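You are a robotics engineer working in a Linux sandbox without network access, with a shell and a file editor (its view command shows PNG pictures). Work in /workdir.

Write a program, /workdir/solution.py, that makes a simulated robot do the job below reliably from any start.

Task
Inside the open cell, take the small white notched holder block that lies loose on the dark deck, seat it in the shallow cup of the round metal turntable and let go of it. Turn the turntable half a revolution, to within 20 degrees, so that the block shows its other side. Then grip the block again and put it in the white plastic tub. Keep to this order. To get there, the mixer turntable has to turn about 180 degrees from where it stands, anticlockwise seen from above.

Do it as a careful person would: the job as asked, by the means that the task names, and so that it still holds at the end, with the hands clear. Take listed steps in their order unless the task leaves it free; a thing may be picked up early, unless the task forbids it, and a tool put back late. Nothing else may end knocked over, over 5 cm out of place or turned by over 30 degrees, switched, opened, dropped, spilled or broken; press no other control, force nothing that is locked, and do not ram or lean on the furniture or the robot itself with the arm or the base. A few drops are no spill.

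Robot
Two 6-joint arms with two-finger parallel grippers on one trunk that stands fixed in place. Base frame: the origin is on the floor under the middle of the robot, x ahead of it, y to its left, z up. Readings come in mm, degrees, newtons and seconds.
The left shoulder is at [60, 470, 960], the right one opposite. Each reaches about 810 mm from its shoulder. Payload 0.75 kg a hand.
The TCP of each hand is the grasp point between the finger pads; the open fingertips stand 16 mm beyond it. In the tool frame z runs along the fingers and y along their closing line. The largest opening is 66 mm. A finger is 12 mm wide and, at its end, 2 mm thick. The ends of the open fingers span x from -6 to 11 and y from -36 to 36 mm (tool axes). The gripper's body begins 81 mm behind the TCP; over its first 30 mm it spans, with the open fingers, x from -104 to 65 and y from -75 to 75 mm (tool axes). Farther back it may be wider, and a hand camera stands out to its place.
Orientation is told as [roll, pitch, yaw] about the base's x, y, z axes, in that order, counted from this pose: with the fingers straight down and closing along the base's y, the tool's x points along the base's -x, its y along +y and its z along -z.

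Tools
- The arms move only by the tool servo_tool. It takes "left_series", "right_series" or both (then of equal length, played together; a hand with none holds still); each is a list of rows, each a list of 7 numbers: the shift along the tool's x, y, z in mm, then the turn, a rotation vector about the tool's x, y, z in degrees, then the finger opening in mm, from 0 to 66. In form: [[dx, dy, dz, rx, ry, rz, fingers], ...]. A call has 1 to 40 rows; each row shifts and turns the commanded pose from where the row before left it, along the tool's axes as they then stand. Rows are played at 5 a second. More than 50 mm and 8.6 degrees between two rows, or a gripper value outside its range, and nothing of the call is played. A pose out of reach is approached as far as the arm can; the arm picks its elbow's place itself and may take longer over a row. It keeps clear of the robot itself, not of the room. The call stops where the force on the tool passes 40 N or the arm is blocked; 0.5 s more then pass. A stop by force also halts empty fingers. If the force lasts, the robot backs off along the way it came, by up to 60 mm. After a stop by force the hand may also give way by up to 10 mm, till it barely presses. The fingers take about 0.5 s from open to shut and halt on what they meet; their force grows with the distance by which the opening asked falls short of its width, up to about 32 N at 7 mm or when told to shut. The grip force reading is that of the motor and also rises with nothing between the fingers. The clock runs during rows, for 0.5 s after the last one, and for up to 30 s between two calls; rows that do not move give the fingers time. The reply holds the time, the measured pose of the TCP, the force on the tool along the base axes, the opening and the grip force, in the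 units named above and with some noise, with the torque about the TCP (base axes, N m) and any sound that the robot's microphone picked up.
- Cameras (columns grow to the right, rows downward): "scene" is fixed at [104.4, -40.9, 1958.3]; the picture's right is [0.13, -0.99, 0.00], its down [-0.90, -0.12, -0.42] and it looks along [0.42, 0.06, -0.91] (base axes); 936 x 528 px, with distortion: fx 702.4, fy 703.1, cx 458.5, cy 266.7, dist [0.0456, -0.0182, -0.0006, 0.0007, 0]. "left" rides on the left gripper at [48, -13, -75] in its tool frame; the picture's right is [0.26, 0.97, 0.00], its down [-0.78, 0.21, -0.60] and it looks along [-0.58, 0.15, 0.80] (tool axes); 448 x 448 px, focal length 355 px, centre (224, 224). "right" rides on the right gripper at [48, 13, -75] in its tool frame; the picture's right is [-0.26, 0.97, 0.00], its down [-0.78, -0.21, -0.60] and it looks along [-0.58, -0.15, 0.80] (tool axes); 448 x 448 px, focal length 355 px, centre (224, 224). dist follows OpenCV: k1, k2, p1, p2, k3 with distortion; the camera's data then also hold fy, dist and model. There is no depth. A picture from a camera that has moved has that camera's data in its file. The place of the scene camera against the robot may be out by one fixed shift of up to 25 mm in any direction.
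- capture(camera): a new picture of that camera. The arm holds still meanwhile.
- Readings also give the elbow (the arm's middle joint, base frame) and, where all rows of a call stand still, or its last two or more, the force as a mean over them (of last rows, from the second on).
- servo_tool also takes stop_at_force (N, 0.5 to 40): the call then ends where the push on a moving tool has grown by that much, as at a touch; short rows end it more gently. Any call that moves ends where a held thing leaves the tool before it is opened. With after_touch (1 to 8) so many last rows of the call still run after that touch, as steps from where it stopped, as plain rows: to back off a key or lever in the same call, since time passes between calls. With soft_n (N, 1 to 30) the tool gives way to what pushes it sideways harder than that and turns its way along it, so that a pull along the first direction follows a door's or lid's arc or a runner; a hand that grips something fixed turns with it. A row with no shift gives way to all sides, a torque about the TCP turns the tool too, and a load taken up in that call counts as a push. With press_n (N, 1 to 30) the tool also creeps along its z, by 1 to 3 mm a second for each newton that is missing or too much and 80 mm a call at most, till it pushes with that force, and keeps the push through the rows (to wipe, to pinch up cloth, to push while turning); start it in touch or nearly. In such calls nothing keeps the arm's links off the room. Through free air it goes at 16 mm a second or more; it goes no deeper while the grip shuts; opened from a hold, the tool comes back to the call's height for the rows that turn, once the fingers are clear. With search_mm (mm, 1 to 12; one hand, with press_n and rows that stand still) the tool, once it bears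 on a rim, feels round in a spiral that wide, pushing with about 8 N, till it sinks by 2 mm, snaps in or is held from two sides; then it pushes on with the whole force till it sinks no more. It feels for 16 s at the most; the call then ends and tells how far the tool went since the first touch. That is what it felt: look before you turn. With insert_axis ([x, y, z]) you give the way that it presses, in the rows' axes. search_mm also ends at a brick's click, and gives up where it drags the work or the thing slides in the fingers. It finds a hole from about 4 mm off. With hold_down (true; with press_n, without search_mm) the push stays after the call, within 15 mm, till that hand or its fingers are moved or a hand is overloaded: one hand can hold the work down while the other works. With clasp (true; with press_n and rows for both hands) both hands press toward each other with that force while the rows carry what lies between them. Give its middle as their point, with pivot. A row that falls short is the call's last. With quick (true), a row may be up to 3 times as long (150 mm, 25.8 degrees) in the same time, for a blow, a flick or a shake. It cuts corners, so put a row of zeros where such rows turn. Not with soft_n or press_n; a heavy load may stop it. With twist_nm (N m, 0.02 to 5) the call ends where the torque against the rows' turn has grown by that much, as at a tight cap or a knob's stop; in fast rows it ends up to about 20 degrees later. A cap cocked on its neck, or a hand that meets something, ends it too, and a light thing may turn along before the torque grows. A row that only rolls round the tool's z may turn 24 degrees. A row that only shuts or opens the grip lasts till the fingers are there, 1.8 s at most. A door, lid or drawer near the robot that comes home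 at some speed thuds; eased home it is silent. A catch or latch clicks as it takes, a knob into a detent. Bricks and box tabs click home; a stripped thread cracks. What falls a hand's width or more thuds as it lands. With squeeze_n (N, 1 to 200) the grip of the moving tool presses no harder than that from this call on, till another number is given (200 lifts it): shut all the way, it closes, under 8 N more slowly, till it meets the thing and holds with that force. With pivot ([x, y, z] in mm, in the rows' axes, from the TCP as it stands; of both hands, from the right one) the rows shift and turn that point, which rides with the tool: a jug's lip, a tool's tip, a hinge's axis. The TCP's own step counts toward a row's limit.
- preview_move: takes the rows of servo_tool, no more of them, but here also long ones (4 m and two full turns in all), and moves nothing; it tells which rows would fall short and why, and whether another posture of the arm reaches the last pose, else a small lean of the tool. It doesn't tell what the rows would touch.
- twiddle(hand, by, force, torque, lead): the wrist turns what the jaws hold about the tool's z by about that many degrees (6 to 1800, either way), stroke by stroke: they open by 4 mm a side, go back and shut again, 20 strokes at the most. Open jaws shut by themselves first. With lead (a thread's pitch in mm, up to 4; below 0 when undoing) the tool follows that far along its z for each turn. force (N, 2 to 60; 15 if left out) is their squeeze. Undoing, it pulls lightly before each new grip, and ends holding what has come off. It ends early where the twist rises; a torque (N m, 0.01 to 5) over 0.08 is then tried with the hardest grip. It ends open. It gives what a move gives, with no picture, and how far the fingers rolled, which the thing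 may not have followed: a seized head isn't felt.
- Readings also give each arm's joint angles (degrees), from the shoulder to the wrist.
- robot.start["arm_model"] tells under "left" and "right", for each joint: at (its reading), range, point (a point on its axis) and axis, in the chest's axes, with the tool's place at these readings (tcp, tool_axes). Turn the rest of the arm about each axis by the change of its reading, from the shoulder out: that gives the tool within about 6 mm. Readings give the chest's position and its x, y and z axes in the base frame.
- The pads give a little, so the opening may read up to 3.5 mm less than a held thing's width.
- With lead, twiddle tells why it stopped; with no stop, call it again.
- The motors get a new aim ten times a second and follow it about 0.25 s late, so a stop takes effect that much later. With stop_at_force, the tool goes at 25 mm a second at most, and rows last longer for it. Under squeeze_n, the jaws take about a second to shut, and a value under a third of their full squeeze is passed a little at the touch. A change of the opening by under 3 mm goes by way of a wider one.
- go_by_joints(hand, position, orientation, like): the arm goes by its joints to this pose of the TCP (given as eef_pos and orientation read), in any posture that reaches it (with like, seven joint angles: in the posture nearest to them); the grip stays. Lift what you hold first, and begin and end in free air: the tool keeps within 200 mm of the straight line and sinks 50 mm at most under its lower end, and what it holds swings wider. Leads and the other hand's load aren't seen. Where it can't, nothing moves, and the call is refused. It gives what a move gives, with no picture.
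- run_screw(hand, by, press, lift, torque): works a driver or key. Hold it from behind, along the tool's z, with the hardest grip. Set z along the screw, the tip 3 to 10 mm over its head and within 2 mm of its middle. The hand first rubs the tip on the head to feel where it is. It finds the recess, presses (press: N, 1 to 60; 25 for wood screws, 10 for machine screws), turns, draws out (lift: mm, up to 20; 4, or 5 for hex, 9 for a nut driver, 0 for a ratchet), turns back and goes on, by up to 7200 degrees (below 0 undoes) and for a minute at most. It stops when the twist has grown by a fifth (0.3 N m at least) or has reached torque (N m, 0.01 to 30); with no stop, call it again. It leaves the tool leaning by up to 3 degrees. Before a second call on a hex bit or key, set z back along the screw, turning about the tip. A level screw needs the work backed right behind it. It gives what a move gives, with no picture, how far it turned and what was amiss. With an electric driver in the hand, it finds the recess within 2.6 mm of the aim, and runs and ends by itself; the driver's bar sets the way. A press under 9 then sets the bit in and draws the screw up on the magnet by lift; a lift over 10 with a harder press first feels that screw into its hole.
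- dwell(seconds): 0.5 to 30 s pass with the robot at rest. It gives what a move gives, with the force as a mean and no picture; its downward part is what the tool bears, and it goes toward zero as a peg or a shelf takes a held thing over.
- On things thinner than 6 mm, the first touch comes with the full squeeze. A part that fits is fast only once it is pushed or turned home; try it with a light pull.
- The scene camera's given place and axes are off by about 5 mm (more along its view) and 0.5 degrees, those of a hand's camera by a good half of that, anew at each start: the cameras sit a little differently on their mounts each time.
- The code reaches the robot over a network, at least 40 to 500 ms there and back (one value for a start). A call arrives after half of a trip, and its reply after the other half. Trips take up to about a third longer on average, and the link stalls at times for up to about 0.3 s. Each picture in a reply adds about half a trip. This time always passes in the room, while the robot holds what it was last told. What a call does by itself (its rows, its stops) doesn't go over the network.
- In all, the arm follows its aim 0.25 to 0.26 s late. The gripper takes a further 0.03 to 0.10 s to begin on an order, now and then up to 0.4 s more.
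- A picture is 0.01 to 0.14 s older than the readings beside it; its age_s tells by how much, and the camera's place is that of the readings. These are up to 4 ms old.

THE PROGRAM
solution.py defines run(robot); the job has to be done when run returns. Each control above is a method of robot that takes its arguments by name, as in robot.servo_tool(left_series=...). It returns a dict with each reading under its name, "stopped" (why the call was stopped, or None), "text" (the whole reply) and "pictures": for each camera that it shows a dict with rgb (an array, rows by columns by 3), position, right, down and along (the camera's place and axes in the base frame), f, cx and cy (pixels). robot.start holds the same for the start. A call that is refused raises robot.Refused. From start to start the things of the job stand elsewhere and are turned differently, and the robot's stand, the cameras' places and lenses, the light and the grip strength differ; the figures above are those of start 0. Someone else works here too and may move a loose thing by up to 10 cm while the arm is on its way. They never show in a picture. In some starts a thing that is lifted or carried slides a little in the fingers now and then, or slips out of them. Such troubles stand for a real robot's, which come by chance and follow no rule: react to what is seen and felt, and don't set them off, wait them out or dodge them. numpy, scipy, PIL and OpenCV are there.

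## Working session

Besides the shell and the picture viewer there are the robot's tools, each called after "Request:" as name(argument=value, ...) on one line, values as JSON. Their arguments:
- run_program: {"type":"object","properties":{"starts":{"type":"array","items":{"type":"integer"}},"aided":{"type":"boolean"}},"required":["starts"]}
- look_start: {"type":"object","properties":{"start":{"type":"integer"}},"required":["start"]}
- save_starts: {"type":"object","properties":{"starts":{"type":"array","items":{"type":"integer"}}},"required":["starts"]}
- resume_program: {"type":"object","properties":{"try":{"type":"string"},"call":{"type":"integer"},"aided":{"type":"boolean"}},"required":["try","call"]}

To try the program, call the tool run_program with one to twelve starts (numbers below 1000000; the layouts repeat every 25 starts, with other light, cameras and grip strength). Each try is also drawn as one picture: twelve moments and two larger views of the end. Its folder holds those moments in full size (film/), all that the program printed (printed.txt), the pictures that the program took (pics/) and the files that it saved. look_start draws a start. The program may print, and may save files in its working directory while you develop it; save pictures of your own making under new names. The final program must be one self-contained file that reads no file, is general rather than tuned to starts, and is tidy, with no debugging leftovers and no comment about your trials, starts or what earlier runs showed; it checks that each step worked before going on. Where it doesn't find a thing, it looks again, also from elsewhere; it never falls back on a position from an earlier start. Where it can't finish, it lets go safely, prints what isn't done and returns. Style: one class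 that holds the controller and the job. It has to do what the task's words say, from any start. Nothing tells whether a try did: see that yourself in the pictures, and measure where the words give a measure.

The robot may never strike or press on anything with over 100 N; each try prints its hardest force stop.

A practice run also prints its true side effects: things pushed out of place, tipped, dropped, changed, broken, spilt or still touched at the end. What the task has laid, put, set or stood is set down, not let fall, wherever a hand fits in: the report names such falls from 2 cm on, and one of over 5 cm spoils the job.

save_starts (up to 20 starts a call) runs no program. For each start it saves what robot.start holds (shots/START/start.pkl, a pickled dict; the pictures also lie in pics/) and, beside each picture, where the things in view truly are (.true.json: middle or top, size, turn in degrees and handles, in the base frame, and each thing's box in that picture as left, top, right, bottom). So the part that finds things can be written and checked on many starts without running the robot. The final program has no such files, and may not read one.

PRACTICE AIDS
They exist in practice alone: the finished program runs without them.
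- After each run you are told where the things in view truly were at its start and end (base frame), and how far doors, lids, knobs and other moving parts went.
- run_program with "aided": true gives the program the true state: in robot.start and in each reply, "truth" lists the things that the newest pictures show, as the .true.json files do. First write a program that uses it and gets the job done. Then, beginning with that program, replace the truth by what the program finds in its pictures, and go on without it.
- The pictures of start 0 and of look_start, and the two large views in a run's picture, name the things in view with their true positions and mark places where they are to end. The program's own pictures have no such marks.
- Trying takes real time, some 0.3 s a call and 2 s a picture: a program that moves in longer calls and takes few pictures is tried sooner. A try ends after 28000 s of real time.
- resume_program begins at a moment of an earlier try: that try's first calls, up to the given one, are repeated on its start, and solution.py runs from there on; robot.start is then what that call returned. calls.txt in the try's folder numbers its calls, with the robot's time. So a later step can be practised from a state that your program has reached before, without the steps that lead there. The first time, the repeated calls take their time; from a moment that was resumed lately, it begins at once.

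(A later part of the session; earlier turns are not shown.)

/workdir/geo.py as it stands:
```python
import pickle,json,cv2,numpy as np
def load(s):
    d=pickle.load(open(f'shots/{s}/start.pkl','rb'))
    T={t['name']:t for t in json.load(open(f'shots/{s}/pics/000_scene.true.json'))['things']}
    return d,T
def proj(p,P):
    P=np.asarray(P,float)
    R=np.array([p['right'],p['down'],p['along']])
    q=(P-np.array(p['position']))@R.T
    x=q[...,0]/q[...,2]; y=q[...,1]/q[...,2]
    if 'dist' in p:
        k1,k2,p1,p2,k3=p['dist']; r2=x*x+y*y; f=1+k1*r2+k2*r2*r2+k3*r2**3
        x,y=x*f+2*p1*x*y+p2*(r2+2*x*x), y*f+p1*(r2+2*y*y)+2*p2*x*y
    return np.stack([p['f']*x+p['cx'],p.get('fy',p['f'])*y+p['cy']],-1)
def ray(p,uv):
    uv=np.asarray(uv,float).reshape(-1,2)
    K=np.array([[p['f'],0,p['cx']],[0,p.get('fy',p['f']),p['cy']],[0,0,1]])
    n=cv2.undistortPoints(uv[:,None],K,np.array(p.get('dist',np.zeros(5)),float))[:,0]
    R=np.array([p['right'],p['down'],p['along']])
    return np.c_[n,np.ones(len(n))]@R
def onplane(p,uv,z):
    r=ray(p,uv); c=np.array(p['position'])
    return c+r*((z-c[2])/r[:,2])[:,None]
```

```bash
cd /workdir && cat src/c_shape.py src/d_see.py
```

```text
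    # ---------------------------------------------------------------- shapes

    @staticmethod
    def solid(pieces, spacing):
        """Edge samples (place, direction, normals of the faces left and right) of convex pieces."""
        edges = []
        for hull in map(ConvexHull, pieces):
            normals = hull.equations[:, :3]
            for face, corner in itertools.product(range(len(normals)), range(3)):
                other = hull.neighbors[face, corner]
                if normals[face] @ normals[other] < 0.9999:
                    start, end = hull.points[np.delete(hull.simplices[face], corner)]
                    count = int(round(norm(end - start) / spacing))
                    along = unit(np.cross(normals[face], normals[other]))
                    edges += [(start + (end - start) * (i + 0.5) / count, along, normals[face], normals[other])
                              for i in range(count)]
        return np.array(edges)

    @staticmethod
    def loop(length, width, corner, height, spacing):
        """Points and outward normals round a level rectangle with round corners."""
        points, normals = [], []
        centres = np.array([(1, 1), (-1, 1), (-1, -1), (1, -1)]) * (length / 2 - corner, width / 2 - corner)
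        for k, centre in enumerate(centres):
            count = int(np.ceil(np.pi / 2 * corner / spacing))
            straight = centres[(k + 1) % 4] - centre
            places = [(centre, k + (i + 0.5) / count) for i in range(count)]
            count = int(norm(straight) / spacing)
            places += [(centre + straight * (i + 0.5) / count, k + 1) for i in range(count)]
            for origin, quarters in places:
                normals.append(spin(2, 90 * quarters)[:3, 0])
                points.append(np.append(origin, height) + corner * normals[-1])
        return np.array(points), np.array(normals)

    @staticmethod
    def border(points, outward, behind=(0, 0, -1), face=(0, 0, 1)):
        """Edge samples round a face that looks brighter than what lies outward of it."""
        return np.stack(np.broadcast_arrays(points, np.cross(face, outward), face, behind), 1)

    def block_shape(self):
        """A plate with two trapezoid ridges; the pieces are shrunk by the radius of their round edges."""
        radius, plate = 0.85, 10.15
        length, width, height = self.BLOCK / 2 - radius
        level = plate - height - 2 * radius
        profile = [(4.25, level), (length, level), (18.75, height), (25.6, height)]
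        pieces = [list(itertools.product((-length, length), (-width, width), (-height, level)))]
        pieces += [[(end * u, v, w) for u, w in profile for v in (-width, width)] for end in (-1, 1)]
        return SimpleNamespace(edges=self.solid(pieces, 2.5), radius=radius, blur=2.0,
                               hulls=[ConvexHull(piece).equations for piece in pieces])

    def cup_shape(self):
        """Both edges of the rim and the edge of the floor, about the middle of the floor."""
        size = 2 * self.RIM_OUTER
        outer, out = self.loop(size, size, self.RIM_OUTER, self.RIM_DEPTH, 5)
        floor = out * self.RIM_INNER
        edges = [self.border(outer, out), self.border(floor + (0, 0, self.RIM_DEPTH), -out)[::2],
                 self.border(floor, out, behind=out + (0, 0, 0.3))[::2]]
        body = np.vstack([outer[::5], outer[::5] - (0, 0, 25)])
        return SimpleNamespace(edges=np.vstack(edges), radius=0, blur=2.0, hulls=[ConvexHull(body).equations])

    def tub_shape(self):
        """Both edges of the flange and the foot, about the middle of the underside."""
        length, width, height = self.TUB
        outer, out = self.loop(length, width, self.TUB_CORNER, height, 6)
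        foot, wall = self.loop(length - 2 * self.TUB_TAPER, width - 2 * self.TUB_TAPER, 26, 1.7, 6)
        edges = [self.border(outer, out), self.border(outer - self.TUB_FLANGE * out, -out)[::3],
                 self.border(foot, (0, 0, -1), face=unit(wall - (0, 0, 0.2)))]
        body = np.vstack([outer[::3], foot[::3]])
        return SimpleNamespace(edges=np.vstack(edges), radius=0, blur=3.0, hulls=[ConvexHull(body).equations])

    def finger_shape(self):
        """The outline of the open fingers as the hand's camera sees it."""
        lines = [((8.3, 0, 16.2), (-0.7, 0, 16.2), 8), ((-1.6, 0.1, 15.2), (-19.8, 5.1, -35), 22),
                 ((16.8, 19.9, -25), (8.9, 2.1, 15.2), 18)]
        edges = []
        for side, (start, end, count) in itertools.product((-1, 1), lines):
            points = (np.linspace(start, end, count) + (0, self.OPEN / 2, 0)) * (1, side, 1)
            edges += [(point, side * unit(points[0] - points[-1]), (0, 0, -1), (0, 0, 1)) for point in points]
        return SimpleNamespace(edges=np.array(edges), radius=0, blur=0.5, hulls=[])

    # ---------------------------------------------------------------- seeing

    def start_filter(self):
        """One Kalman filter holds the errors of the arms and cameras and the poses of the things."""
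        arm = [1.3, 0.8, 1.0, 3.0, 2.0, 2.6, 0, 0.7, 0.7, 0, 0.7, 0]
        mount = [2.0, 2.0, 3.0, 0.4, 0.4, 0.4]
        spread = {"left": arm, "right": arm, "left camera": mount, "right camera": mount,
                  "scene camera": [14, 14, 14, 0.6, 0.6, 0.6],
                  "picture": [0] * 6, "cup": [0] * 6, "tub": [0] * 6, "block": [0] * 6}
        ends = np.cumsum([len(values) for values in spread.values()])
        self.slot = {name: slice(end - len(spread[name]), end) for name, end in zip(spread, ends)}
        self.state = np.zeros(ends[-1])
        self.covariance = np.diag(np.concatenate(list(spread.values())) ** 2.0)
        self.anchor = {}
        self.shape = {"cup": self.cup_shape(), "tub": self.tub_shape(), "block": self.block_shape(),
                      "fingers": self.finger_shape()}

    def reset(self, name, spread):
        slot = self.slot[name]
        self.state[slot] = self.covariance[slot] = self.covariance[:, slot] = 0
        self.covariance[slot, slot] = np.diag(np.square(spread))

    def attach(self, name, parent, pose, spread):
        """Take a thing to lie at about this pose in the frame of its parent."""
        self.anchor[name] = parent, pose
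        self.reset(name, spread)

    def local_pose(self, name, state=None):
        change, pose = (self.state if state is None else state)[..., self.slot[name]], self.anchor[name][1]
        turn = spin(2, change[..., 5]) @ spin(1, change[..., 4]) @ spin(0, change[..., 3])
        return frame(pose[:3, 3] + change[..., :3]) @ turn @ frame(-pose[:3, 3]) @ pose

    def pose(self, name, state=None):
        """Best estimate of the pose of a hand or a thing in the base frame."""
        if name == "base":
            return np.eye(4)
        if name in self.SIDE:
            return self.links(name, self.read[name] + self.joint_error(name, self.read[name], state))[2]
        return self.pose(self.anchor[name][0], state) @ self.local_pose(name, state)

    @staticmethod
    def camera_pose(picture):
        pose = frame(picture["position"])
        axes = np.array([picture["right"], picture["down"], picture["along"]], float).T
        pose[:3, :3] = Rotation.from_matrix(axes).as_matrix()
        return pose

    def view_of(self, camera, picture):
        """Prepare a picture for fitting."""
        given = self.camera_pose(picture)
        grey = picture["rgb"].astype(np.float32).mean(2)
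        view = SimpleNamespace(camera=camera, picture=picture, given=given, slopes={}, found=set(),
                               grey=cv2.GaussianBlur(grey, (0, 0), 0.7), free=np.ones(grey.shape, np.uint8))
        if camera in self.SIDE:
            joints = self.joints_for(camera, given @ inverse(self.mount[camera]))[0]
            drift = 0.004 * np.sqrt(norm(joints - self.read_at_picture.get(camera, joints))) * np.array([1, 2, 2, 4, 4, 4])
            index = np.arange(6) + self.slot[camera].start
            self.covariance[index, index] += drift**2
            self.read[camera] = self.read_at_picture[camera] = joints
        self.reset("picture", [0.3, 0.3, 0.3, 0.1, 0.1, 0.1])
        return view

    def eye(self, view, state):
        """Best estimate of the camera's pose."""
        error = state[..., self.slot[view.camera + " camera"]] + state[..., self.slot["picture"]]
        place = self.pose(view.camera, state) @ self.mount[view.camera] if view.camera in self.SIDE else view.given
        return place @ frame(error[..., :3], error[..., 3:])

    @staticmethod
    def project(view, points):
        picture = view.picture
        flat = points[..., :2] / np.maximum(points[..., 2:], 1)
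        k1, k2 = picture.get("dist", (0, 0))[:2]
        square = np.minimum((flat**2).sum(-1, keepdims=True), 1)
        focal = picture["f"], picture.get("fy", picture["f"])
        return flat * (1 + k1 * square + k2 * square**2) * focal + (picture["cx"], picture["cy"])

    def mask_fingers(self, view):
        to_camera = inverse(self.eye(view, self.state)) @ self.pose(view.camera)
        for side in (-1, 1):
            corners = (self.FINGER + (0, self.width[view.camera] / 2, 0)) * (1, side, 1)
            pixels = self.project(view, carry(to_camera, corners))
            cv2.fillConvexPoly(view.free, cv2.convexHull(pixels.round().astype(np.int32)), 0)
        view.free = cv2.erode(view.free, np.ones((9, 9), np.uint8))

    def mask_arms(self, view):
        for hand in self.SIDE:
            centres, radii = self.arm_spheres(hand, self.joints(hand), self.width[hand])
            centres = carry(inverse(self.eye(view, self.state)), centres)
            for centre, radius in zip(centres, radii):
                if centre[2] > 200:
                    pixel = self.project(view, centre).round().astype(int).tolist()
                    cv2.circle(view.free, pixel, int(max(radius - 8, 8) * view.picture["f"] / centre[2]), 0, -1)

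    @staticmethod
    def pierces(eye, points, hull, grow, reach):
        """Whether the rays from the eye through the points meet a convex hull within reach times their length."""
        start = hull[:, :3] @ eye + hull[:, 3] - grow
        rate = (points - eye) @ hull[:, :3].T
        meet = -start / np.where(abs(rate) < 1e-9, 1e-9, rate)
        enter = np.where(rate < -1e-9, meet, 0).max(1)
        return enter < np.minimum(np.where(rate < -1e-9, np.inf, meet).min(1), reach)

    def outline(self, view, name, state, hiders=True):
        """Visible edge points of a thing: own coordinates, pixels, and normals that point to the dark side."""
        shape = self.shape[name]
        eye_pose, pose = self.eye(view, state), self.pose(self.shape_parent(view, name), state)
        to_camera, eye = inverse(eye_pose) @ pose, (inverse(pose) @ eye_pose)[:3, 3]
        facing = np.einsum("nij,nj->ni", shape.edges[:, 2:], eye - shape.edges[:, 0])
        points, along = np.swapaxes(shape.edges[(facing[:, 0] > 0) & (facing[:, 1] < 0), :2], 0, 1)
        outward = unit(np.cross(along, eye - points))
        points = points + shape.radius * outward
        keep = carry(to_camera, points)[:, 2] > 20
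        for hull in shape.hulls if name == "block" else ():
            keep &= ~self.pierces(eye, points + 0.4 * outward, hull, shape.radius * 0.5, np.inf)
        for other in self.seen - {name} if hiders and name != "fingers" else ():
            if (name, other) == ("block", "cup"):
                continue
            to_other = inverse(self.pose(other, state)) @ pose
            for hull in self.shape[other].hulls:
                keep &= ~self.pierces(carry(to_other, [eye])[0], carry(to_other, points), hull, 2.5, 0.97)
        points, outward = points[keep], outward[keep]
        pixels = self.project(view, carry(to_camera, points))
        tangent = unit(self.project(view, carry(to_camera, points + 0.1 * along[keep])) - pixels)
        return points, pixels, tangent[:, ::-1] * (-1, 1)

    @staticmethod
    def shape_parent(view, name):
        return view.camera if name == "fingers" else name

    @staticmethod
    def sample(image, pixels, outside=0.0):
        pixels = pixels.astype(np.float32)
        return cv2.remap(image, pixels[..., 0], pixels[..., 1], cv2.INTER_LINEAR, borderValue=outside)

    def find_edges(self, view, pixels, normals, reach):
        """Offsets along the normals to the nearest strong fall in brightness; NaN where there is none."""
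        offsets = np.arange(-reach - 1, reach + 1.01, 0.5)
        line = pixels[:, None] + normals[:, None] * offsets[:, None]
        aside = 1.3 * normals[:, None, ::-1] * (-1, 1)
        profile = sum(self.sample(view.grey, line + k * aside, np.nan) for k in (-1, 0, 1)) / 3
        fall, offsets = np.nan_to_num(profile[:, :-2] - profile[:, 2:]), offsets[1:-1]
        peak = (fall[:, 1:-1] >= fall[:, :-2]) & (fall[:, 1:-1] >= fall[:, 2:]) & (fall[:, 1:-1] > 2)
        best = np.argmax(peak * np.sqrt(abs(fall[:, 1:-1])) * np.exp(-0.7 * (offsets[1:-1] / reach) ** 2), 1)
        before, at, after = (fall[np.arange(len(best)), best + k] for k in range(3))
        found = offsets[best + 1] + 0.25 * (before - after) / np.minimum(before - 2 * at + after, -1e-6)
        return np.where(peak.any(1), found, np.nan), at

    def linearise(self, view, name, state, points):
        """Pixels of the points, and their derivatives by the state."""
        states = state + np.vstack([np.zeros(len(state)), 0.01 * np.eye(len(state))])
        to_camera = inverse(self.eye(view, states)) @ self.pose(self.shape_parent(view, name), states)
        pixels = self.project(view, carry(to_camera, points))
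        return pixels[0], np.moveaxis(pixels[1:] - pixels[0], 0, -1) / 0.01

    def correct(self, state, slopes, misses, weights):
        """One step of the iterated Kalman update, taken from this state."""
        weighted = slopes.T * weights
        covariance = np.linalg.solve(np.eye(len(state)) + self.covariance @ weighted @ slopes, self.covariance)
        return self.state + covariance @ weighted @ (misses + slopes @ (state - self.state)), covariance

    def fit(self, view, name, state, shift, blur):
        """Fit the outline of a thing to the edges of a picture, from a guess and a shift of its image."""
        points, pixels, normals = self.outline(view, name, state)
        aim = pixels + shift
        for _ in range(3):
            pixels, slopes = self.linearise(view, name, state, points)
            state = self.correct(state, slopes.reshape(-1, len(state)), (aim - pixels).ravel(), 1 / len(points))[0]
        for reach in (3 + 2 * blur, 3 + 2 * blur, 3 + blur, 3 + blur / 2, 3, 2.5, 2.5):
            points, pixels, normals = self.outline(view, name, state)
            shown = self.sample(view.free, pixels[None])[0] > 0 if len(points) else []
            if np.sum(shown) < 12:
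                return None
            points, pixels, normals = points[shown], pixels[shown], normals[shown]
            misses, contrast = self.find_edges(view, pixels, normals, reach)
            found = np.isfinite(misses)
            misses = np.nan_to_num(misses)
            slopes = np.einsum("ni,nij->nj", normals, self.linearise(view, name, state, points)[1])
            new, left = state, misses
            for _ in range(4):
                weights = found / (1 + (4 * left / reach) ** 2) * min(1, 30 / len(points)) / 0.5**2
                new, covariance = self.correct(state, slopes, misses, weights)
                left = misses - slopes @ (new - state)
            state = new
        good = found & (abs(left) < 1) & (contrast > 0.25 * np.median(contrast))
        change = state - self.state
        return SimpleNamespace(
            state=state, covariance=(covariance + covariance.T) / 2, anchor=dict(self.anchor),
            share=good.mean(), shown=shown.mean(), count=good.sum(),
            surprise=change @ np.linalg.solve(self.covariance + 1e-9 * np.eye(len(state)), change))

    def scale(self, view, name, state):
        """Pixels per mm at a thing."""
        depth = (inverse(self.eye(view, state)) @ self.pose(self.shape_parent(view, name), state))[2, 3]
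        return view.picture["f"] / max(depth, 80)

    def match(self, view, name, state, radius):
        """Best shift of a thing's outline within a radius in the picture: its score, the shift and the blur used."""
        points, pixels, normals = self.outline(view, name, state)
        if len(points) < 12:
            return -1, None, None
        scale = self.scale(view, name, state)
        blur = 2 ** np.clip(np.round(2 * np.log2(self.shape[name].blur * scale)) / 2, 0, 2.5)
        if blur not in view.slopes:
            smooth = cv2.GaussianBlur(view.grey, (0, 0), blur)
            slope = np.dstack([cv2.Sobel(smooth, cv2.CV_32F, 1, 0), cv2.Sobel(smooth, cv2.CV_32F, 0, 1)]) * blur / 8
            view.slopes[blur] = (slope * view.free[..., None] / (norm(slope)[..., None] + 8)).astype(np.float32)
        count = min(int(radius * scale / blur) + 1, 30)
        shifts = blur * (np.indices((2 * count + 1,) * 2).reshape(2, -1).T - count)
        some = slice(None, None, 1 + len(points) // 70)
        slope = self.sample(view.slopes[blur], pixels[some] + shifts[:, None])
        fall = -np.einsum("snk,nk->sn", slope, normals[some])
        scores = (fall * abs(fall) / (norm(slope) + 1e-3)).mean(1)
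        return scores.max(), shifts[scores.argmax()], blur

    def best_fit(self, view, name, changes, radius, tries=4):
        """Best sound fit from guesses that differ from the belief by these changes; None if there is none."""
        slot = self.slot[view.camera + " camera" if name == "fingers" else name]
        matches = []
        for change in changes:
            state = self.state.copy()
            state[slot] += change
            matches.append((*self.match(view, name, state, radius), state))
        matches.sort(key=lambda match: -match[0])
        best = None
        for score, shift, blur, state in matches[:tries]:
            fit = self.fit(view, name, state, shift, blur) if score > 0.06 else None
            if fit and fit.share > 0.62 and fit.shown > 0.3 and fit.count >= 20 and fit.surprise < 30:
                fit.merit = fit.share * fit.shown**0.15 - fit.surprise / 300
                best = fit if best is None or fit.merit > best.merit else best
                if fit.merit > 0.85:
                    break
        return best

    def supposing(self, name, parent, pose, spread, *search):
        """The best fit if a thing lay about at another place; the belief stays as it is."""
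        kept = self.state.copy(), self.covariance.copy(), dict(self.anchor)
        self.attach(name, parent, pose, spread)
        fit = self.best_fit(*search)
        self.state, self.covariance, self.anchor = kept
        return fit

    def accept(self, view, name, fit):
        self.state, self.covariance, self.anchor = fit.state, fit.covariance, fit.anchor
        view.found.add(name)
        if name != "fingers":
            self.seen.add(name)

    def in_sight(self, view, name):
        pixels = self.outline(view, name, self.state)[1]
        return len(pixels) > 20 and (self.sample(view.free, pixels[None]) > 0).mean() > 0.25

    def follow(self, view, name):
        """Look for a thing where it is believed to be, and a loose one also a little off that place."""
        if not self.in_sight(view, name):
            return
        pixels, slopes = self.linearise(view, name, self.state, np.zeros((1, 3)))
        doubt = np.sqrt(np.trace(slopes[0] @ self.covariance @ slopes[0].T)) / self.scale(view, name, self.state)
        fit = self.best_fit(view, name, np.zeros((1, 6)), 2 + 2.5 * doubt)
        if name != "cup" and not (fit and fit.merit > 0.75):
            parent = self.anchor[name][0]
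            if parent in self.SIDE:
                spread, changes = (12, 0.5, 12, 2, 30, 2), np.outer(np.arange(-48, 49, 8), np.eye(6)[4])
            else:
                spread, changes = (15, 15, 0.5, 0.4, 0.4, 20), np.outer(np.arange(-24, 25, 8), np.eye(6)[5])
            moved = self.supposing(name, parent, self.local_pose(name), spread, view, name, changes, 20 + 2 * doubt)
            if moved and moved.merit > (fit.merit + 0.1 if fit else 0.65):
                fit = moved
        if fit:
            self.accept(view, name, fit)

    def examine(self, camera, picture):
        """Update the belief from a picture."""
        view = self.view_of(camera, picture)
        if camera in self.SIDE:
            if self.finger_fits[camera] < 2 and self.width[camera] > self.OPEN - 0.5:
                fit = self.best_fit(view, "fingers", np.outer((0, -5, 5), np.eye(6)[2]), 8)
                if fit and fit.share > 0.72:
                    self.accept(view, "fingers", fit)
                    self.finger_fits[camera] += 1
            self.mask_fingers(view)
        else:
            self.mask_arms(view)
        for name in ("block", "cup", "tub") if self.holder else ("cup", "block", "tub"):
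            if name in self.seen:
                self.follow(view, name)
        return view

    def look(self, camera):
        return self.examine(camera, self.robot.capture(camera=camera)["pictures"][camera])

    def whereabouts(self, name, tumbled):
        """Where a thing can be: its parent, its pose in the middle of that area, and the area's half sizes."""
        if name == "cup":
            return [("base", frame((600, 100, self.CUP_HEIGHT), self.CUP_TILT), (280, 420))]
        middle = self.pose("cup")[:3, 3] * (1, 1, 0) + (0, 0, self.DECK)
        if name == "tub":
            return [("base", frame(middle), (210, 490))]
        rests = [np.eye(4), spin(0, 90), spin(0, 180), spin(1, 90)] if tumbled else [np.eye(4)]
        grounds = [("cup", (0, 0, 0), (0, 0)), ("base", middle, (210, 490))]
        if tumbled and "tub" in self.seen:
            grounds.append(("tub", (0, 0, self.TUB_FLOOR), (35, 0)))
        return [(parent, frame(ground) @ frame((0, 0, abs(rest[2, :3]) @ self.BLOCK / 2)) @ rest, area)
                for rest in rests for parent, ground, area in grounds]

    def search(self, view, name, tumbled=False):
        """Look for a thing all over a picture."""
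        yaws = [0] if name == "cup" else np.arange(0, 360 if tumbled else 180, 12)
        spread = (300, 300, 0.8, 0.3, 0.3, 0) if name == "cup" else (300, 300, 0.4, 0.3, 0.3, 300)
        best = None
        for parent, pose, area in self.whereabouts(name, tumbled):
            spots = np.array(list(itertools.product(*(np.arange(-half, half + 1, 70) for half in area), [0])))
            seen_at = carry(inverse(self.eye(view, self.state)) @ self.pose(parent), spots + pose[:3, 3])
            off_middle = abs(self.project(view, seen_at) / view.grey.shape[::-1] - 0.5).max(1)
            changes = [(x, y, 0, 0, 0, yaw) for x, y, _ in spots[(off_middle < 0.55) & (seen_at[:, 2] > 50)] for yaw in yaws]
            fit = self.supposing(name, parent, pose, spread, view, name, changes, 40, 8)
            if fit and fit.merit > (best.merit + 0.02 if best else 0.68) and fit.shown > 0.5:
                best = fit
        if best:
            self.accept(view, name, best)
        return best is not None
```

```bash
cd /workdir && cat src/e_plan.py && cat tp.py off.py t9.py exp_base.py
```

```text
    # ---------------------------------------------------------------- planning

    def arm_spheres(self, hand, joints, opening):
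        """Centres and radii of spheres that cover fingers, gripper and arm, with a margin."""
        ridges = [((8.8, 0, 16), (21.7, 0, -41)), ((-2, 0, 16), (-23, 6, -41)),
                  ((8.8, 2.5, 16), (20, 27, -41)), ((-2, 2.5, 16), (-23, 27, -41))]
        finger = [(*np.add(tip, np.subtract(root, tip) * part), 2.5 + 3 * part)
                  for tip, root in ridges for part in (0, 0.1, 0.22, 0.37, 0.55, 0.76, 1)]
        finger += [(x, 14, z, 22) for x in (-11, 11) for z in (-52, -70)]
        spheres = [(x, side * (y + opening / 2), z, radius) for side in (-1, 1) for x, y, z, radius in finger]
        spheres += [(x, y, -96, 21) for x in np.linspace(-89, 50, 7) for y in np.linspace(-60, 60, 6)]
        spheres += [(57, self.SIDE[hand] * 15 + y, -88, 28) for y in (-9, 9)] + [(0, 0, z, 52) for z in (-135, -170, -200)]
        spheres = np.array(spheres)
        upper, fore, tool = self.links(hand, joints)
        centres = [carry(tool, spheres[:, :3]), carry(fore, np.outer(np.arange(0, 300, 40), (0, 0, 1))),
                   carry(upper, np.outer(np.arange(140, 301, 40), (0, 0, 1)))]
        return np.concatenate(centres, -2), np.concatenate([spheres[:, 3], [58, 52] + [42] * 6, [45] * 4 + [55]])

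    @staticmethod
    def wedge(first, second):
        """Signed distance from the region in which two signed distances are both negative."""
        return np.where((first > 0) & (second > 0), np.hypot(first, second), np.maximum(first, second))

    def distance(self, points, block):
        """Signed distance of points from the cell and from the things in it."""
        x, y, z = np.moveaxis(points, -1, 0)
        gaps = [z - self.DECK]
        if "cup" in self.seen:
            cup = self.pose("cup")
            x, y = x - cup[0, 3], y - cup[1, 3]
            gaps.append(self.wedge(self.FRONT - x, np.minimum(y - self.POSTS[0], self.POSTS[1] - y)))
            gaps.append(self.wedge(np.hypot(x - self.HOLE[0], y - self.HOLE[1]) - self.RING_RADIUS, z - self.DECK - 8))
            x, y, z = np.moveaxis(carry(inverse(cup), points), -1, 0)
            radius = np.hypot(x, y)
            gaps.append(self.wedge(abs(radius - self.RIM_MIDDLE) - self.RIM_OUTER + self.RIM_MIDDLE, z - self.RIM_DEPTH))
            gaps += [self.wedge(radius - self.RIM_OUTER, z), self.wedge(radius - 76, z + 8)]
        if "tub" in self.seen:
            x, y, z = np.moveaxis(carry(inverse(self.pose("tub")), points), -1, 0)
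            length, width = self.TUB[:2] / 2 - self.TUB_CORNER
            outside = self.wedge(abs(x) - length, abs(y) - width) - self.TUB_CORNER
            wall = self.TUB_TAPER + 3 + (self.TUB_FLANGE - self.TUB_TAPER - 2) * np.clip(z / self.TUB[2], 0, 1)
            gaps.append(self.wedge(np.maximum(outside, -outside - wall), z - self.TUB[2] - 3))
            gaps.append(self.wedge(outside, z - self.TUB_FLOOR))
        if block and "block" in self.seen and not self.holder:
            x, y, z = np.moveaxis(abs(carry(inverse(self.pose("block")), points)) - self.BLOCK / 2, -1, 0)
            gaps.append(self.wedge(self.wedge(x, y), z))
        return np.min(gaps, 0)

    def clearance(self, hand, joints, opening, load=None, block=True):
        """Least gap between the arm, with the block at the pose `load` in its hand, and all else."""
        centres, radii = self.arm_spheres(hand, joints, opening)
        gap = (self.distance(centres, block) - radii).min(-1)
        if load is None:
            return gap
        corners = np.array(list(itertools.product((-1, -0.3, 0.3, 1), (-1, 0, 1), (-1, 1)))) * self.BLOCK / 2
        return np.minimum(gap, self.distance(carry(self.links(hand, joints)[2] @ load, corners), False).min(-1) - 4)

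    def strain(self, hand, tools, opening, load=None, margin=0, block=True):
        """Cost of a series of tool poses (first axis): reach, posture and nearness to things."""
        joints, short = self.joints_for(hand, tools)
        beyond = np.maximum(abs(joints - self.JOINT_RANGE.mean(0)) - np.ptp(self.JOINT_RANGE, axis=0) / 2 + 6, 0)
        gap = self.clearance(hand, joints, opening, load, block) - margin
        elbow, roll, wrist = joints[..., 2], joints[..., 3], joints[..., 4]
        fault = (short + beyond.sum(-1) + np.maximum(27 - elbow, 0) + np.maximum(18 - wrist, 0) + np.maximum(-gap, 0)).max(0)
        fault += np.maximum(abs(np.diff(joints, axis=0)) - 60, 0).sum((0, -1))
        posture = (np.maximum(60 - elbow, 0) / 8) ** 2 + (np.maximum(40 - wrist, 0) / 10) ** 2 + (roll / 60) ** 2
        near = 6 * np.exp(-np.maximum(gap, 0) / 4)
        return (fault > 0) * self.FORBIDDEN + 5 * fault + posture.max(0) + near.mean(0)

    def optimise(self, cost, size, start=None, count=200, rounds=14):
        """Least cost over the cube -1..1 by a small evolution: the choices and their cost."""
        if start is None:
            pool = self.random.uniform(-1, 1, (6 * count, size))
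            pool *= self.random.random(pool.shape) > 0.15
            spreads = np.geomspace(0.4, 0.02, rounds)
        else:
            pool, spreads = np.array([start]), np.geomspace(0.15, 0.01, rounds // 2)
        costs = cost(pool)
        for k, spread in enumerate(spreads):
            elite = np.argsort(costs)[:max(4, 40 - 4 * k)]
            parents = pool[self.random.choice(elite, count)]
            children = parents + spread * self.random.normal(size=parents.shape) * (self.random.random(parents.shape) < 0.6)
            children = np.clip(children, -1, 1)
            pool, costs = np.vstack([pool[elite], children]), np.concatenate([costs[elite], cost(children)])
        return pool[costs.argmin()], costs.min()

    @staticmethod
    def backed_off(tool, up, blend, heights):
        """The tool at these heights over a pose, on a line between upright (blend -1) and along the fingers (1)."""
        share = np.asarray(blend)[..., None] / 2 + 0.5
        way = unit((1 - share) * up - share * tool[..., :3, 2])
        return frame(np.multiply.outer(heights, way / np.maximum(way @ up, 0.5)[..., None])) @ tool

    def up(self, ground):
        return self.pose(ground)[:3, 2]

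    def grasp(self, choice):
        """Tool pose in the block's frame from six choices, and its cost. The jaws close across one ridge."""
        ridge, flip, lean, side_lean, depth = np.moveaxis(choice, -1, 0)[:5]
        down = -self.pose("block")[:3, :3].T @ self.up(self.anchor["block"][0])
        tool = frame(np.multiply.outer(np.where(ridge > 0, 1, -1), (19.5, 0, 0)))
        tool = tool @ spin(1, np.degrees(np.arctan2(down[0], down[2])) + 60 * lean) @ spin(0, 25 * side_lean**3)
        tool = tool @ spin(2, 180 * (flip > 0)) @ frame(np.multiply.outer(depth, (0, 0, 4)) + (-3.7, 0, -12))
        return tool, 3 * lean**2 + 25 * abs(side_lean) ** 3 + 1.5 * (depth - 0.5) ** 2

    def pick_cost(self, hand, block, grasp, blend, ground, real=True):
        tools = self.backed_off(block @ grasp, self.up(ground), blend, (0, 15, 40, 70))
        return self.strain(hand, tools, self.OPEN, block=real)

    def placement(self, ground, choice):
        """The block's pose at its release, from seven choices; the line that leads there; and its cost."""
        x, y, yaw, pitch, roll, gap = np.moveaxis(choice, -1, 0)[:6]
        turn = spin(2, 180 * yaw) @ spin(1, 90 * pitch**3) @ spin(0, 45 * roll**3)
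        gap = 45 * np.maximum(gap, 0) ** 2
        height = abs(turn[..., 2, :3]) @ self.BLOCK / 2 + gap
        fall, tilt = height - self.BLOCK[2] / 2, np.degrees(np.arccos(np.clip(turn[..., 2, 2], -1, 1)))
        if ground == "tub":
            site, area, rise = self.pose("tub") @ frame((0, 0, self.TUB_FLOOR)), (60, 35), 104 - gap
            cost = 0.5 * fall + 1.2 * np.maximum(fall - 13, 0) + 0.05 * tilt + self.FORBIDDEN * (fall > 43)
        else:
            site, area, rise = self.pose("cup"), (0, 0), 40 + 0 * gap
            cost = tilt + 3 * gap + self.FORBIDDEN * (fall > 14)
        if ground == "base":
            site, area = frame((site[0, 3] + self.FRONT + 170, 20, self.DECK)), (75, 160)
        return site @ frame(np.stack([x * area[0], y * area[1], height], -1)) @ turn, rise, cost

    def put_cost(self, hand, ground, choice, load):
        block, rise, cost = self.placement(ground, choice)
        heights = 4.5 + np.multiply.outer(np.linspace(0, 1, 6 if ground == "tub" else 3), rise - 4.5)
        tool = block @ inverse(load)
        way = self.backed_off(tool, self.up(ground), choice[..., 6], 1)[..., :3, 3] - tool[..., :3, 3]
        return cost + self.strain(hand, frame(heights[..., None] * way) @ tool, self.AJAR, load, block=False)

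    def plan_transfer(self, hand, ground, start=None, onward=None, pick=True):
        """Choices for a grasp (6) and a placement (7) that suit each other, and their cost."""
        def cost(choice):
            grasp, total = self.grasp(choice[:, :6])
            total = total + self.put_cost(hand, ground, choice[:, 6:], inverse(grasp))
            if pick:
                total += self.pick_cost(hand, self.pose("block"), grasp, choice[:, 5], self.anchor["block"][0])
            if onward is not None:
                total += self.onward_cost(choice[:, 6:], onward)
            return total
        return self.optimise(cost, 13, start)

    def plan_put(self, hand, ground, start=None, onward=None):
        """Choices for a placement of the block as it lies in the hand, and their cost."""
        def cost(choice):
            total = self.put_cost(hand, ground, choice, self.local_pose("block"))
            if onward is not None:
                total += self.onward_cost(choice, onward)
            return total if start is None else total + 20 * norm(choice - start)
        return self.optimise(cost, 7, start)

    def onward_cost(self, choice, grasp):
        """What it costs the right hand to take the block from a placement on the deck."""
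        return self.pick_cost("right", self.placement("base", choice)[0], grasp, 0, "base", real=False)

    def stroke_poses(self, choice, angle):
        """Tool poses that pinch the rim and lead it round by the angle; the last choice shortens it."""
        place, flip, lean, side_lean, part = np.moveaxis(choice, -1, 0)
        angle = angle * np.clip(1.1 + 0.7 * part, 0, 1)
        grip = frame((0, self.RIM_MIDDLE, 3.5)) @ spin(1, 180 + 55 * lean) @ spin(0, 20 * side_lean**3)
        grip = grip @ spin(2, 180 * (flip > 0)) @ frame((-3.7, 0, -16))
        grip = frame(np.multiply.outer(5.5 * abs(grip[..., 2, 0]) + 8 * abs(grip[..., 2, 1]), (0, 0, 1))) @ grip
        return self.pose("cup") @ spin(2, 90 + 180 * place + np.multiply.outer(np.linspace(-0.5, 0.5, 13), angle)) @ grip, angle

    def plan_stroke(self, hand, angle, start=None):
        def cost(choice):
            tools, done = self.stroke_poses(choice, angle)
            lift = frame(45 * self.up("cup"))
            series = np.concatenate([[lift @ tools[0]], tools[::3], [lift @ tools[-1]]])
            swept = carry(inverse(self.pose("cup")), self.arm_spheres(hand, self.joints_for(hand, tools[0])[0], self.PINCH)[0][:, :64])
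            block = self.wedge(norm(swept[..., :2]) - norm(self.local_pose("block")[:2, 3]) - 38, swept[..., 2] - 35).min(1)
            total = self.strain(hand, series, self.PINCH, block=False) + np.where(block < 0, 50 - 5 * block, 0)
            total += 2 * choice[:, 2] ** 2 + 12 * abs(choice[:, 3]) ** 3 + 25 * (1 - done / angle)
            return total if start is None else total + 20 * norm(choice - start)
        return self.optimise(cost, 5, start)

    def plan_view(self, hand, target, distance):
        """A tool pose from which the hand's camera sees a place from about this far, or None."""
        now, load = self.joints(hand), self.local_pose("block") if self.holder == hand else None

        def tools(choice):
            heading, dip, roll, far = np.moveaxis(choice, -1, 0)
            eye = frame(target) @ spin(2, 180 * heading) @ spin(1, 147 + 28 * dip) @ spin(2, 180 * roll)
            eye = eye @ spin(0, -14 * (load is not None))
            return eye @ frame(np.multiply.outer(distance * 1.5**far, (0, 0, -1))) @ inverse(self.mount[hand])

        def cost(choice):
            tool = tools(choice)
            travel = norm((self.joints_for(hand, tool)[0] - now) * (1, 1, 1, 0.7, 0.7, 0.4))
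            return self.strain(hand, tool[None], self.OPEN, load, 35) + travel / 25 + 8 * choice[:, 3] ** 2 + 2 * (choice[:, 1] - 0.3) ** 2
        choice, total = self.optimise(cost, 4, rounds=8)
        return tools(choice) if total < self.FORBIDDEN else None

    @staticmethod
    def polyline(corners, count):
        """Points along straight legs between corners (first axis)."""
        legs = [np.linspace(a, b, count + 1)[1:] for a, b in zip(corners, corners[1:])]
        return np.concatenate([corners[:1]] + legs)

    def plan_route(self, hand, goal):
        """Joint angles along a free way to a goal; a carried block is kept from over the waste hole."""
        start, load = self.joints(hand), self.local_pose("block") if self.holder == hand else None
        opening = self.width[hand]
        ends = self.links(hand, [start, goal])[2][:, :3, 3]
        end_gaps = self.clearance(hand, np.array([start, goal]), opening, load)

        def trouble(path):
            tools = self.links(hand, path)[2]
            wanted = np.minimum(14, (end_gaps - 1 + 0.15 * norm(tools[..., None, :3, 3] - ends)).min(-1))
            fault = np.maximum(wanted - self.clearance(hand, path, opening, load), 0).max(0)
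            fault += np.maximum(min(18, start[4]) - path[..., 4], 0).max(0) + np.maximum(min(27, start[2]) - path[..., 2], 0).max(0)
            if load is None:
                return fault, 0
            block = (tools @ load)[..., :3, 3]
            over_hole = np.maximum(self.RING_RADIUS - norm(block[..., :2] - self.pose("cup")[:2, 3] - self.HOLE), 0)
            return fault, 0.3 * over_hole.max(0) + 0.1 * (block[..., 2].max(0) - block[[0, -1], ..., 2].max(0))

        def corners(choice):
            corners = np.linspace(start, goal, 4)[:, None] + np.zeros((len(choice), 1))
            corners[1:3] += np.swapaxes(choice.reshape(-1, 2, 6), 0, 1) * (25, 45, 45, 40, 40, 40)
            return np.clip(corners, *(self.JOINT_RANGE + [[3], [-3]]))

        def cost(choice):
            fault, risk = trouble(self.polyline(corners(choice), 7))
            return 5 * fault + risk + 3 * norm(choice)

        choice = np.zeros(12)
        fault, risk = trouble(self.polyline(corners(choice[None]), 16)[:, 0])
        for first in (choice, None, None):
            if fault < 2.5 and (risk < 5 or first is None):
                break
            choice = self.optimise(cost, 12, first, count=60, rounds=14)[0]
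            fault, risk = trouble(self.polyline(corners(choice[None]), 16)[:, 0])
        if fault >= 2.5:
            raise self.Setback("no free way for the arm")
        return self.polyline(corners(choice[None]), 16)[:, 0]

from off import *
import sys
def world(s,block_in_cup=False):
    d,T=load(s); j=Job(SimpleNamespace(start=d)); c=T['mixer cup']['top']; t=T['plastic tub']; b=T['large syringe holder']; z=[0]*6
    j.attach('cup','base',frame((c[0]+1.4,c[1],j.CUP_HEIGHT),j.CUP_TILT),z); j.attach('tub','base',frame([*t['centre'][:2],900],(0,0,t['yaw'])),z)
    j.attach('block','base',frame([*b['centre'][:2],915.6],(0,0,b['yaw'])),z); j.seen={'cup','tub','block'}; return j
def desc(j,h,g,ch):
    G=j.grasp(ch[:6])[0]; B=j.placement(g,ch[6:])[0]; q=j.joints_for(h,B@inverse(G))[0]
    return f'lean {60*ch[2]:.0f}/{25*ch[3]**3:.0f} q4 {q[2]:.0f}'+(f' fall {B[2,3]-919.6:.0f} tilt {np.degrees(np.arccos(B[2,2])):.0f}' if g=='tub' else '')
if __name__=='__main__':
  for s in range(int(sys.argv[1]),25,2):
    j=world(s); t0=time.process_time(); out=[]
    ch,c=j.plan_transfer('left','cup'); out.append(f'cup {c:.0f} '+desc(j,'left','cup',ch))
    j.attach('block','cup',inverse(j.pose('cup'))@j.placement('cup',ch[6:])[0],[0]*6)
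    ch,c=j.plan_stroke('left',90); T,a=j.stroke_poses(ch,90); q=j.joints_for('left',T)[0]; out.append(f'stroke {c:.0f} a {a:.0f} lean {55*ch[2]:.0f}/{20*ch[3]**3:.0f} q4 {q[:,2].min():.0f}')
    ch,c=j.plan_transfer('left','tub'); out.append(f'L {c:.0f} '+desc(j,'left','tub',ch))
    if c>15:
        ch,c=j.plan_transfer('right','tub',pick=False); out.append(f'R {c:.0f} '+desc(j,'right','tub',ch))
        ch,c=j.plan_transfer('left','base',onward=j.grasp(ch[:6])[0]); out.append(f'relay {c:.0f} {j.placement("base",ch[6:])[0][:2,3].round()}')
    print(s,' | '.join(out),'%.0fs'%(time.process_time()-t0),flush=True)
import os; os.environ['OMP_NUM_THREADS']='1'; os.environ['OPENBLAS_NUM_THREADS']='1'
from job import *
import pickle,json,time
from geo import load
from mont import mont
from lg import pics
np.set_printoptions(linewidth=200,suppress=True,precision=2)
def mount(h):
    s=1 if h=='left' else -1
    return Job.camera_pose(dict(position=(48.25,-12.7*s,-74.5),right=(.256*s,.9667,0),down=(-.7758,.2054*s,-.5967),along=(-.5768,.1529*s,.8025)))
def blank():
    j=Job.__new__(Job); j.read={}; j.read_at_picture={}; j.seen=set(); j.holder=None; j.finger_fits={'left':0,'right':0}; j.width={'left':66,'right':66}; j.mount={h:mount(h) for h in j.SIDE}; j.start_filter(); return j
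def draw(j,view,names,z=1,state=None):
    im=cv2.resize(view.picture['rgb'][:,:,::-1],None,fx=z,fy=z,interpolation=cv2.INTER_CUBIC)
    for n in names:
        _,px,nr=j.outline(view,n,j.state if state is None else state)
        for p,q in zip(px,nr):
            if abs(p).max()>3000: continue
            a=((p+.5)*z-.5); f=view.free[int(np.clip(p[1],0,view.free.shape[0]-1)),int(np.clip(p[0],0,view.free.shape[1]-1))]
            cv2.line(im,tuple((a*16).astype(int).tolist()),tuple(((a+q*2*z)*16).astype(int).tolist()),(0,0,255) if f else (255,128,0),1,cv2.LINE_AA,4)
    return im
from off import *
import sys
A=Job.accept
def acc(s,v,n,f): s.last=getattr(s,'last',{}); s.last[n]=f; A(s,v,n,f)
Job.accept=acc
def tell(j,v,n,T):
    if n not in v.found: return f'{n}:-'
    t=T[{'cup':'mixer cup','block':'large syringe holder','tub':'plastic tub'}[n]]; P=j.pose(n); f=j.last[n]
    e=P[:2,3]-t.get('centre',t.get('top'))[:2]; y=wrap(np.degrees(np.arctan2(P[1,0],P[0,0]))-t['yaw'],180) if n!='cup' else 0
    return f'{n[0]}({e[0]:.0f},{e[1]:.0f},{y:.0f}) {f.share:.2f}/{f.shown:.1f}'
for s in range(int(sys.argv[1]),40,2):
    d,T=load(s); j=blank(); out=[]; t0=time.process_time()
    for c in ('left','scene'):
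        v=j.examine(c,d['pictures'][c])
        for n in ('cup','block','tub'):
            if n not in j.seen and (n=='cup' or 'cup' in j.seen) and not (n=='tub' and c=='left'): j.search(v,n)
        out.append(c[0].upper()+' '+' '.join(tell(j,v,n,T) for n in ('cup','block','tub') if not (n=='tub' and c=='left')))
    print(s,' | '.join(out),'%.1fs'%(time.process_time()-t0),flush=True)
import numpy as np, pickle, json
from scipy.spatial.transform import Rotation as Rot
R0=np.diag([-1.,1,-1])
def rv(v): return Rot.from_rotvec(np.asarray(v,float),degrees=True).as_matrix()
def log(R): return Rot.from_matrix(R).as_rotvec(degrees=True)
def ori(o): return Rot.from_euler('xyz',o,degrees=True).as_matrix()@R0
SH={'left':np.array([60.,470,960]),'right':np.array([60.,-470,960])}
def handR(hand,p,tilt,yaw):
    d=np.asarray(p)[:2]-SH[hand][:2]; a=np.arctan2(d[1],d[0])
    return rv(np.array([np.sin(a),-np.cos(a),0])*tilt)@rv([0,0,yaw])@R0
def ik(h,p,R):
    sg=-1 if h=='left' else 1
    w=p-199.7*R[:,2]-SH[h]; a=np.arctan2(w[1],w[0]); r=np.hypot(w[0],w[1]); d=np.hypot(r,w[2])
    L1,L2=np.hypot(300,60),300.; o=np.arctan2(60,300)
    b=np.arccos(np.clip((d*d-L1*L1-L2*L2)/(2*L1*L2),-1,1))
    u=np.arctan2(r,w[2])-np.arctan2(L2*np.sin(b),L1+L2*np.cos(b))
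    f=u+b; ra=np.array([np.cos(a),np.sin(a),0]); n=np.array([-np.sin(a),np.cos(a),0])
    fz=np.sin(f)*ra+np.cos(f)*np.array([0,0,1]); fx=np.cross(n,fz)
    M=np.array([fx,n,fz])@R
    q5=np.arctan2(M[1,2],M[0,2]); q6=np.arccos(M[2,2]); q7=np.arctan2(M[2,1],-M[2,0])
    return np.degrees([sg*a,u-o,b+o,sg*q5,q6,sg*q7])
class E:
    def __init__(s,robot):
        s.r=robot; s.last=robot.start; s.g={'left':66,'right':66}; s.log=[]
        s.cmd={h:s.pose(h) for h in SH}
    def pose(s,h): return np.array(s.last[h+'_eef_pos']),ori(s.last[h+'_orientation'])
    def rec(s,tag,r):
        s.last={**s.last,**r}; s.log.append((tag,{k:v for k,v in r.items() if k!='text'},{h:(s.cmd[h][0].copy(),s.cmd[h][1].copy()) for h in SH}))
    def go(s,h,p,R,g=None,step=30,astep=6,hold=1,**kw):
        p=np.asarray(p,float); p0,Ra=s.cmd[h]
        if g is not None: s.g[h]=g
        w=log(Ra.T@R); n=int(max(1,np.ceil(np.linalg.norm(p-p0)/step),np.ceil(np.linalg.norm(w)/astep)))
        rows=[]
        for i in range(n):
            Ri=Ra@rv(w*i/n); rows.append([*map(float,Ri.T@(p-p0)/n),*map(float,w/n),s.g[h]])
        rows+=[[0,0,0,0,0,0,s.g[h]]]*hold
        s.cmd[h]=(p,R)
        for i in range(0,len(rows),40):
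            r=s.r.servo_tool(**{h+'_series':rows[i:i+40]},**kw)
            if r['stopped']: break
        s.rec('go',r); pm,Rm=s.pose(h)
        q=np.array(r[h+'_joint angles'])[[0,1,3,4,5,6]]; qc=ik(h,p,R)
        print('t',r['t'],p.round(0),'e',(pm-p).round(1),log(Rm@R.T).round(1),'F',np.round(r[h+'_wrist_force']),'q',q,'dq',(q-qc).round(1),(r['stopped'] or '')[:70])
        if r['stopped']: s.cmd[h]=(pm,Rm)
        return r
    def cap(s,c):
        r=s.r.capture(camera=c); s.rec('cap',r); return r
    def save(s): pickle.dump(s.log,open('log.pkl','wb'))
def fk(h,q):
    sg=-1 if h=='left' else 1
    a=sg*q[0]; Z=rv([0,0,a]); U=Z@rv([0,q[1],0]); F=Z@rv([0,q[1]+q[2],0])
    R=F@rv([0,0,sg*q[3]])@rv([0,q[4],0])@rv([0,0,sg*q[5]])
    return SH[h]+U@[60,0,300]+F@[0,0,300]+199.7*R[:,2],R
def gq(e,h,q1,g=None,step=20,astep=7,hold=2,quiet=True):
    if g is not None: e.g[h]=g
    for k in range(4):
        q0=ik(h,*e.cmd[h]); d=np.asarray(q1)-q0
        P=[fk(h,q0+d*t) for t in np.linspace(0,1,21)]
        n=int(np.ceil(20*max(max(np.linalg.norm(b[0]-a[0])/step,np.linalg.norm(log(a[1].T@b[1]))/astep) for a,b in zip(P,P[1:]))))
        P=[e.cmd[h]]+[fk(h,q0+d*t) for t in np.linspace(0,1,max(n,1)+1)[1:]]
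        rows=[[*map(float,a[1].T@(b[0]-a[0])),*map(float,log(a[1].T@b[1])),e.g[h]] for a,b in zip(P,P[1:])]+[[0,0,0,0,0,0,e.g[h]]]*hold
        e.cmd[h]=P[-1]
        for i in range(0,len(rows),40):
            r=e.r.servo_tool(**{h+'_series':rows[i:i+40]})
            if r['stopped']: break
        e.rec('go',r)
        qm=ik(h,*e.pose(h))
        if not quiet or r['stopped']: print(h,'t',r['t'],'q',qm.round(1),'dq',(qm-q1).round(1),'F',np.round(r[h+'_wrist_force']),(r['stopped'] or '')[:300])
        if not r['stopped']: return r
        e.cmd[h]=e.pose(h); step=step/2
```

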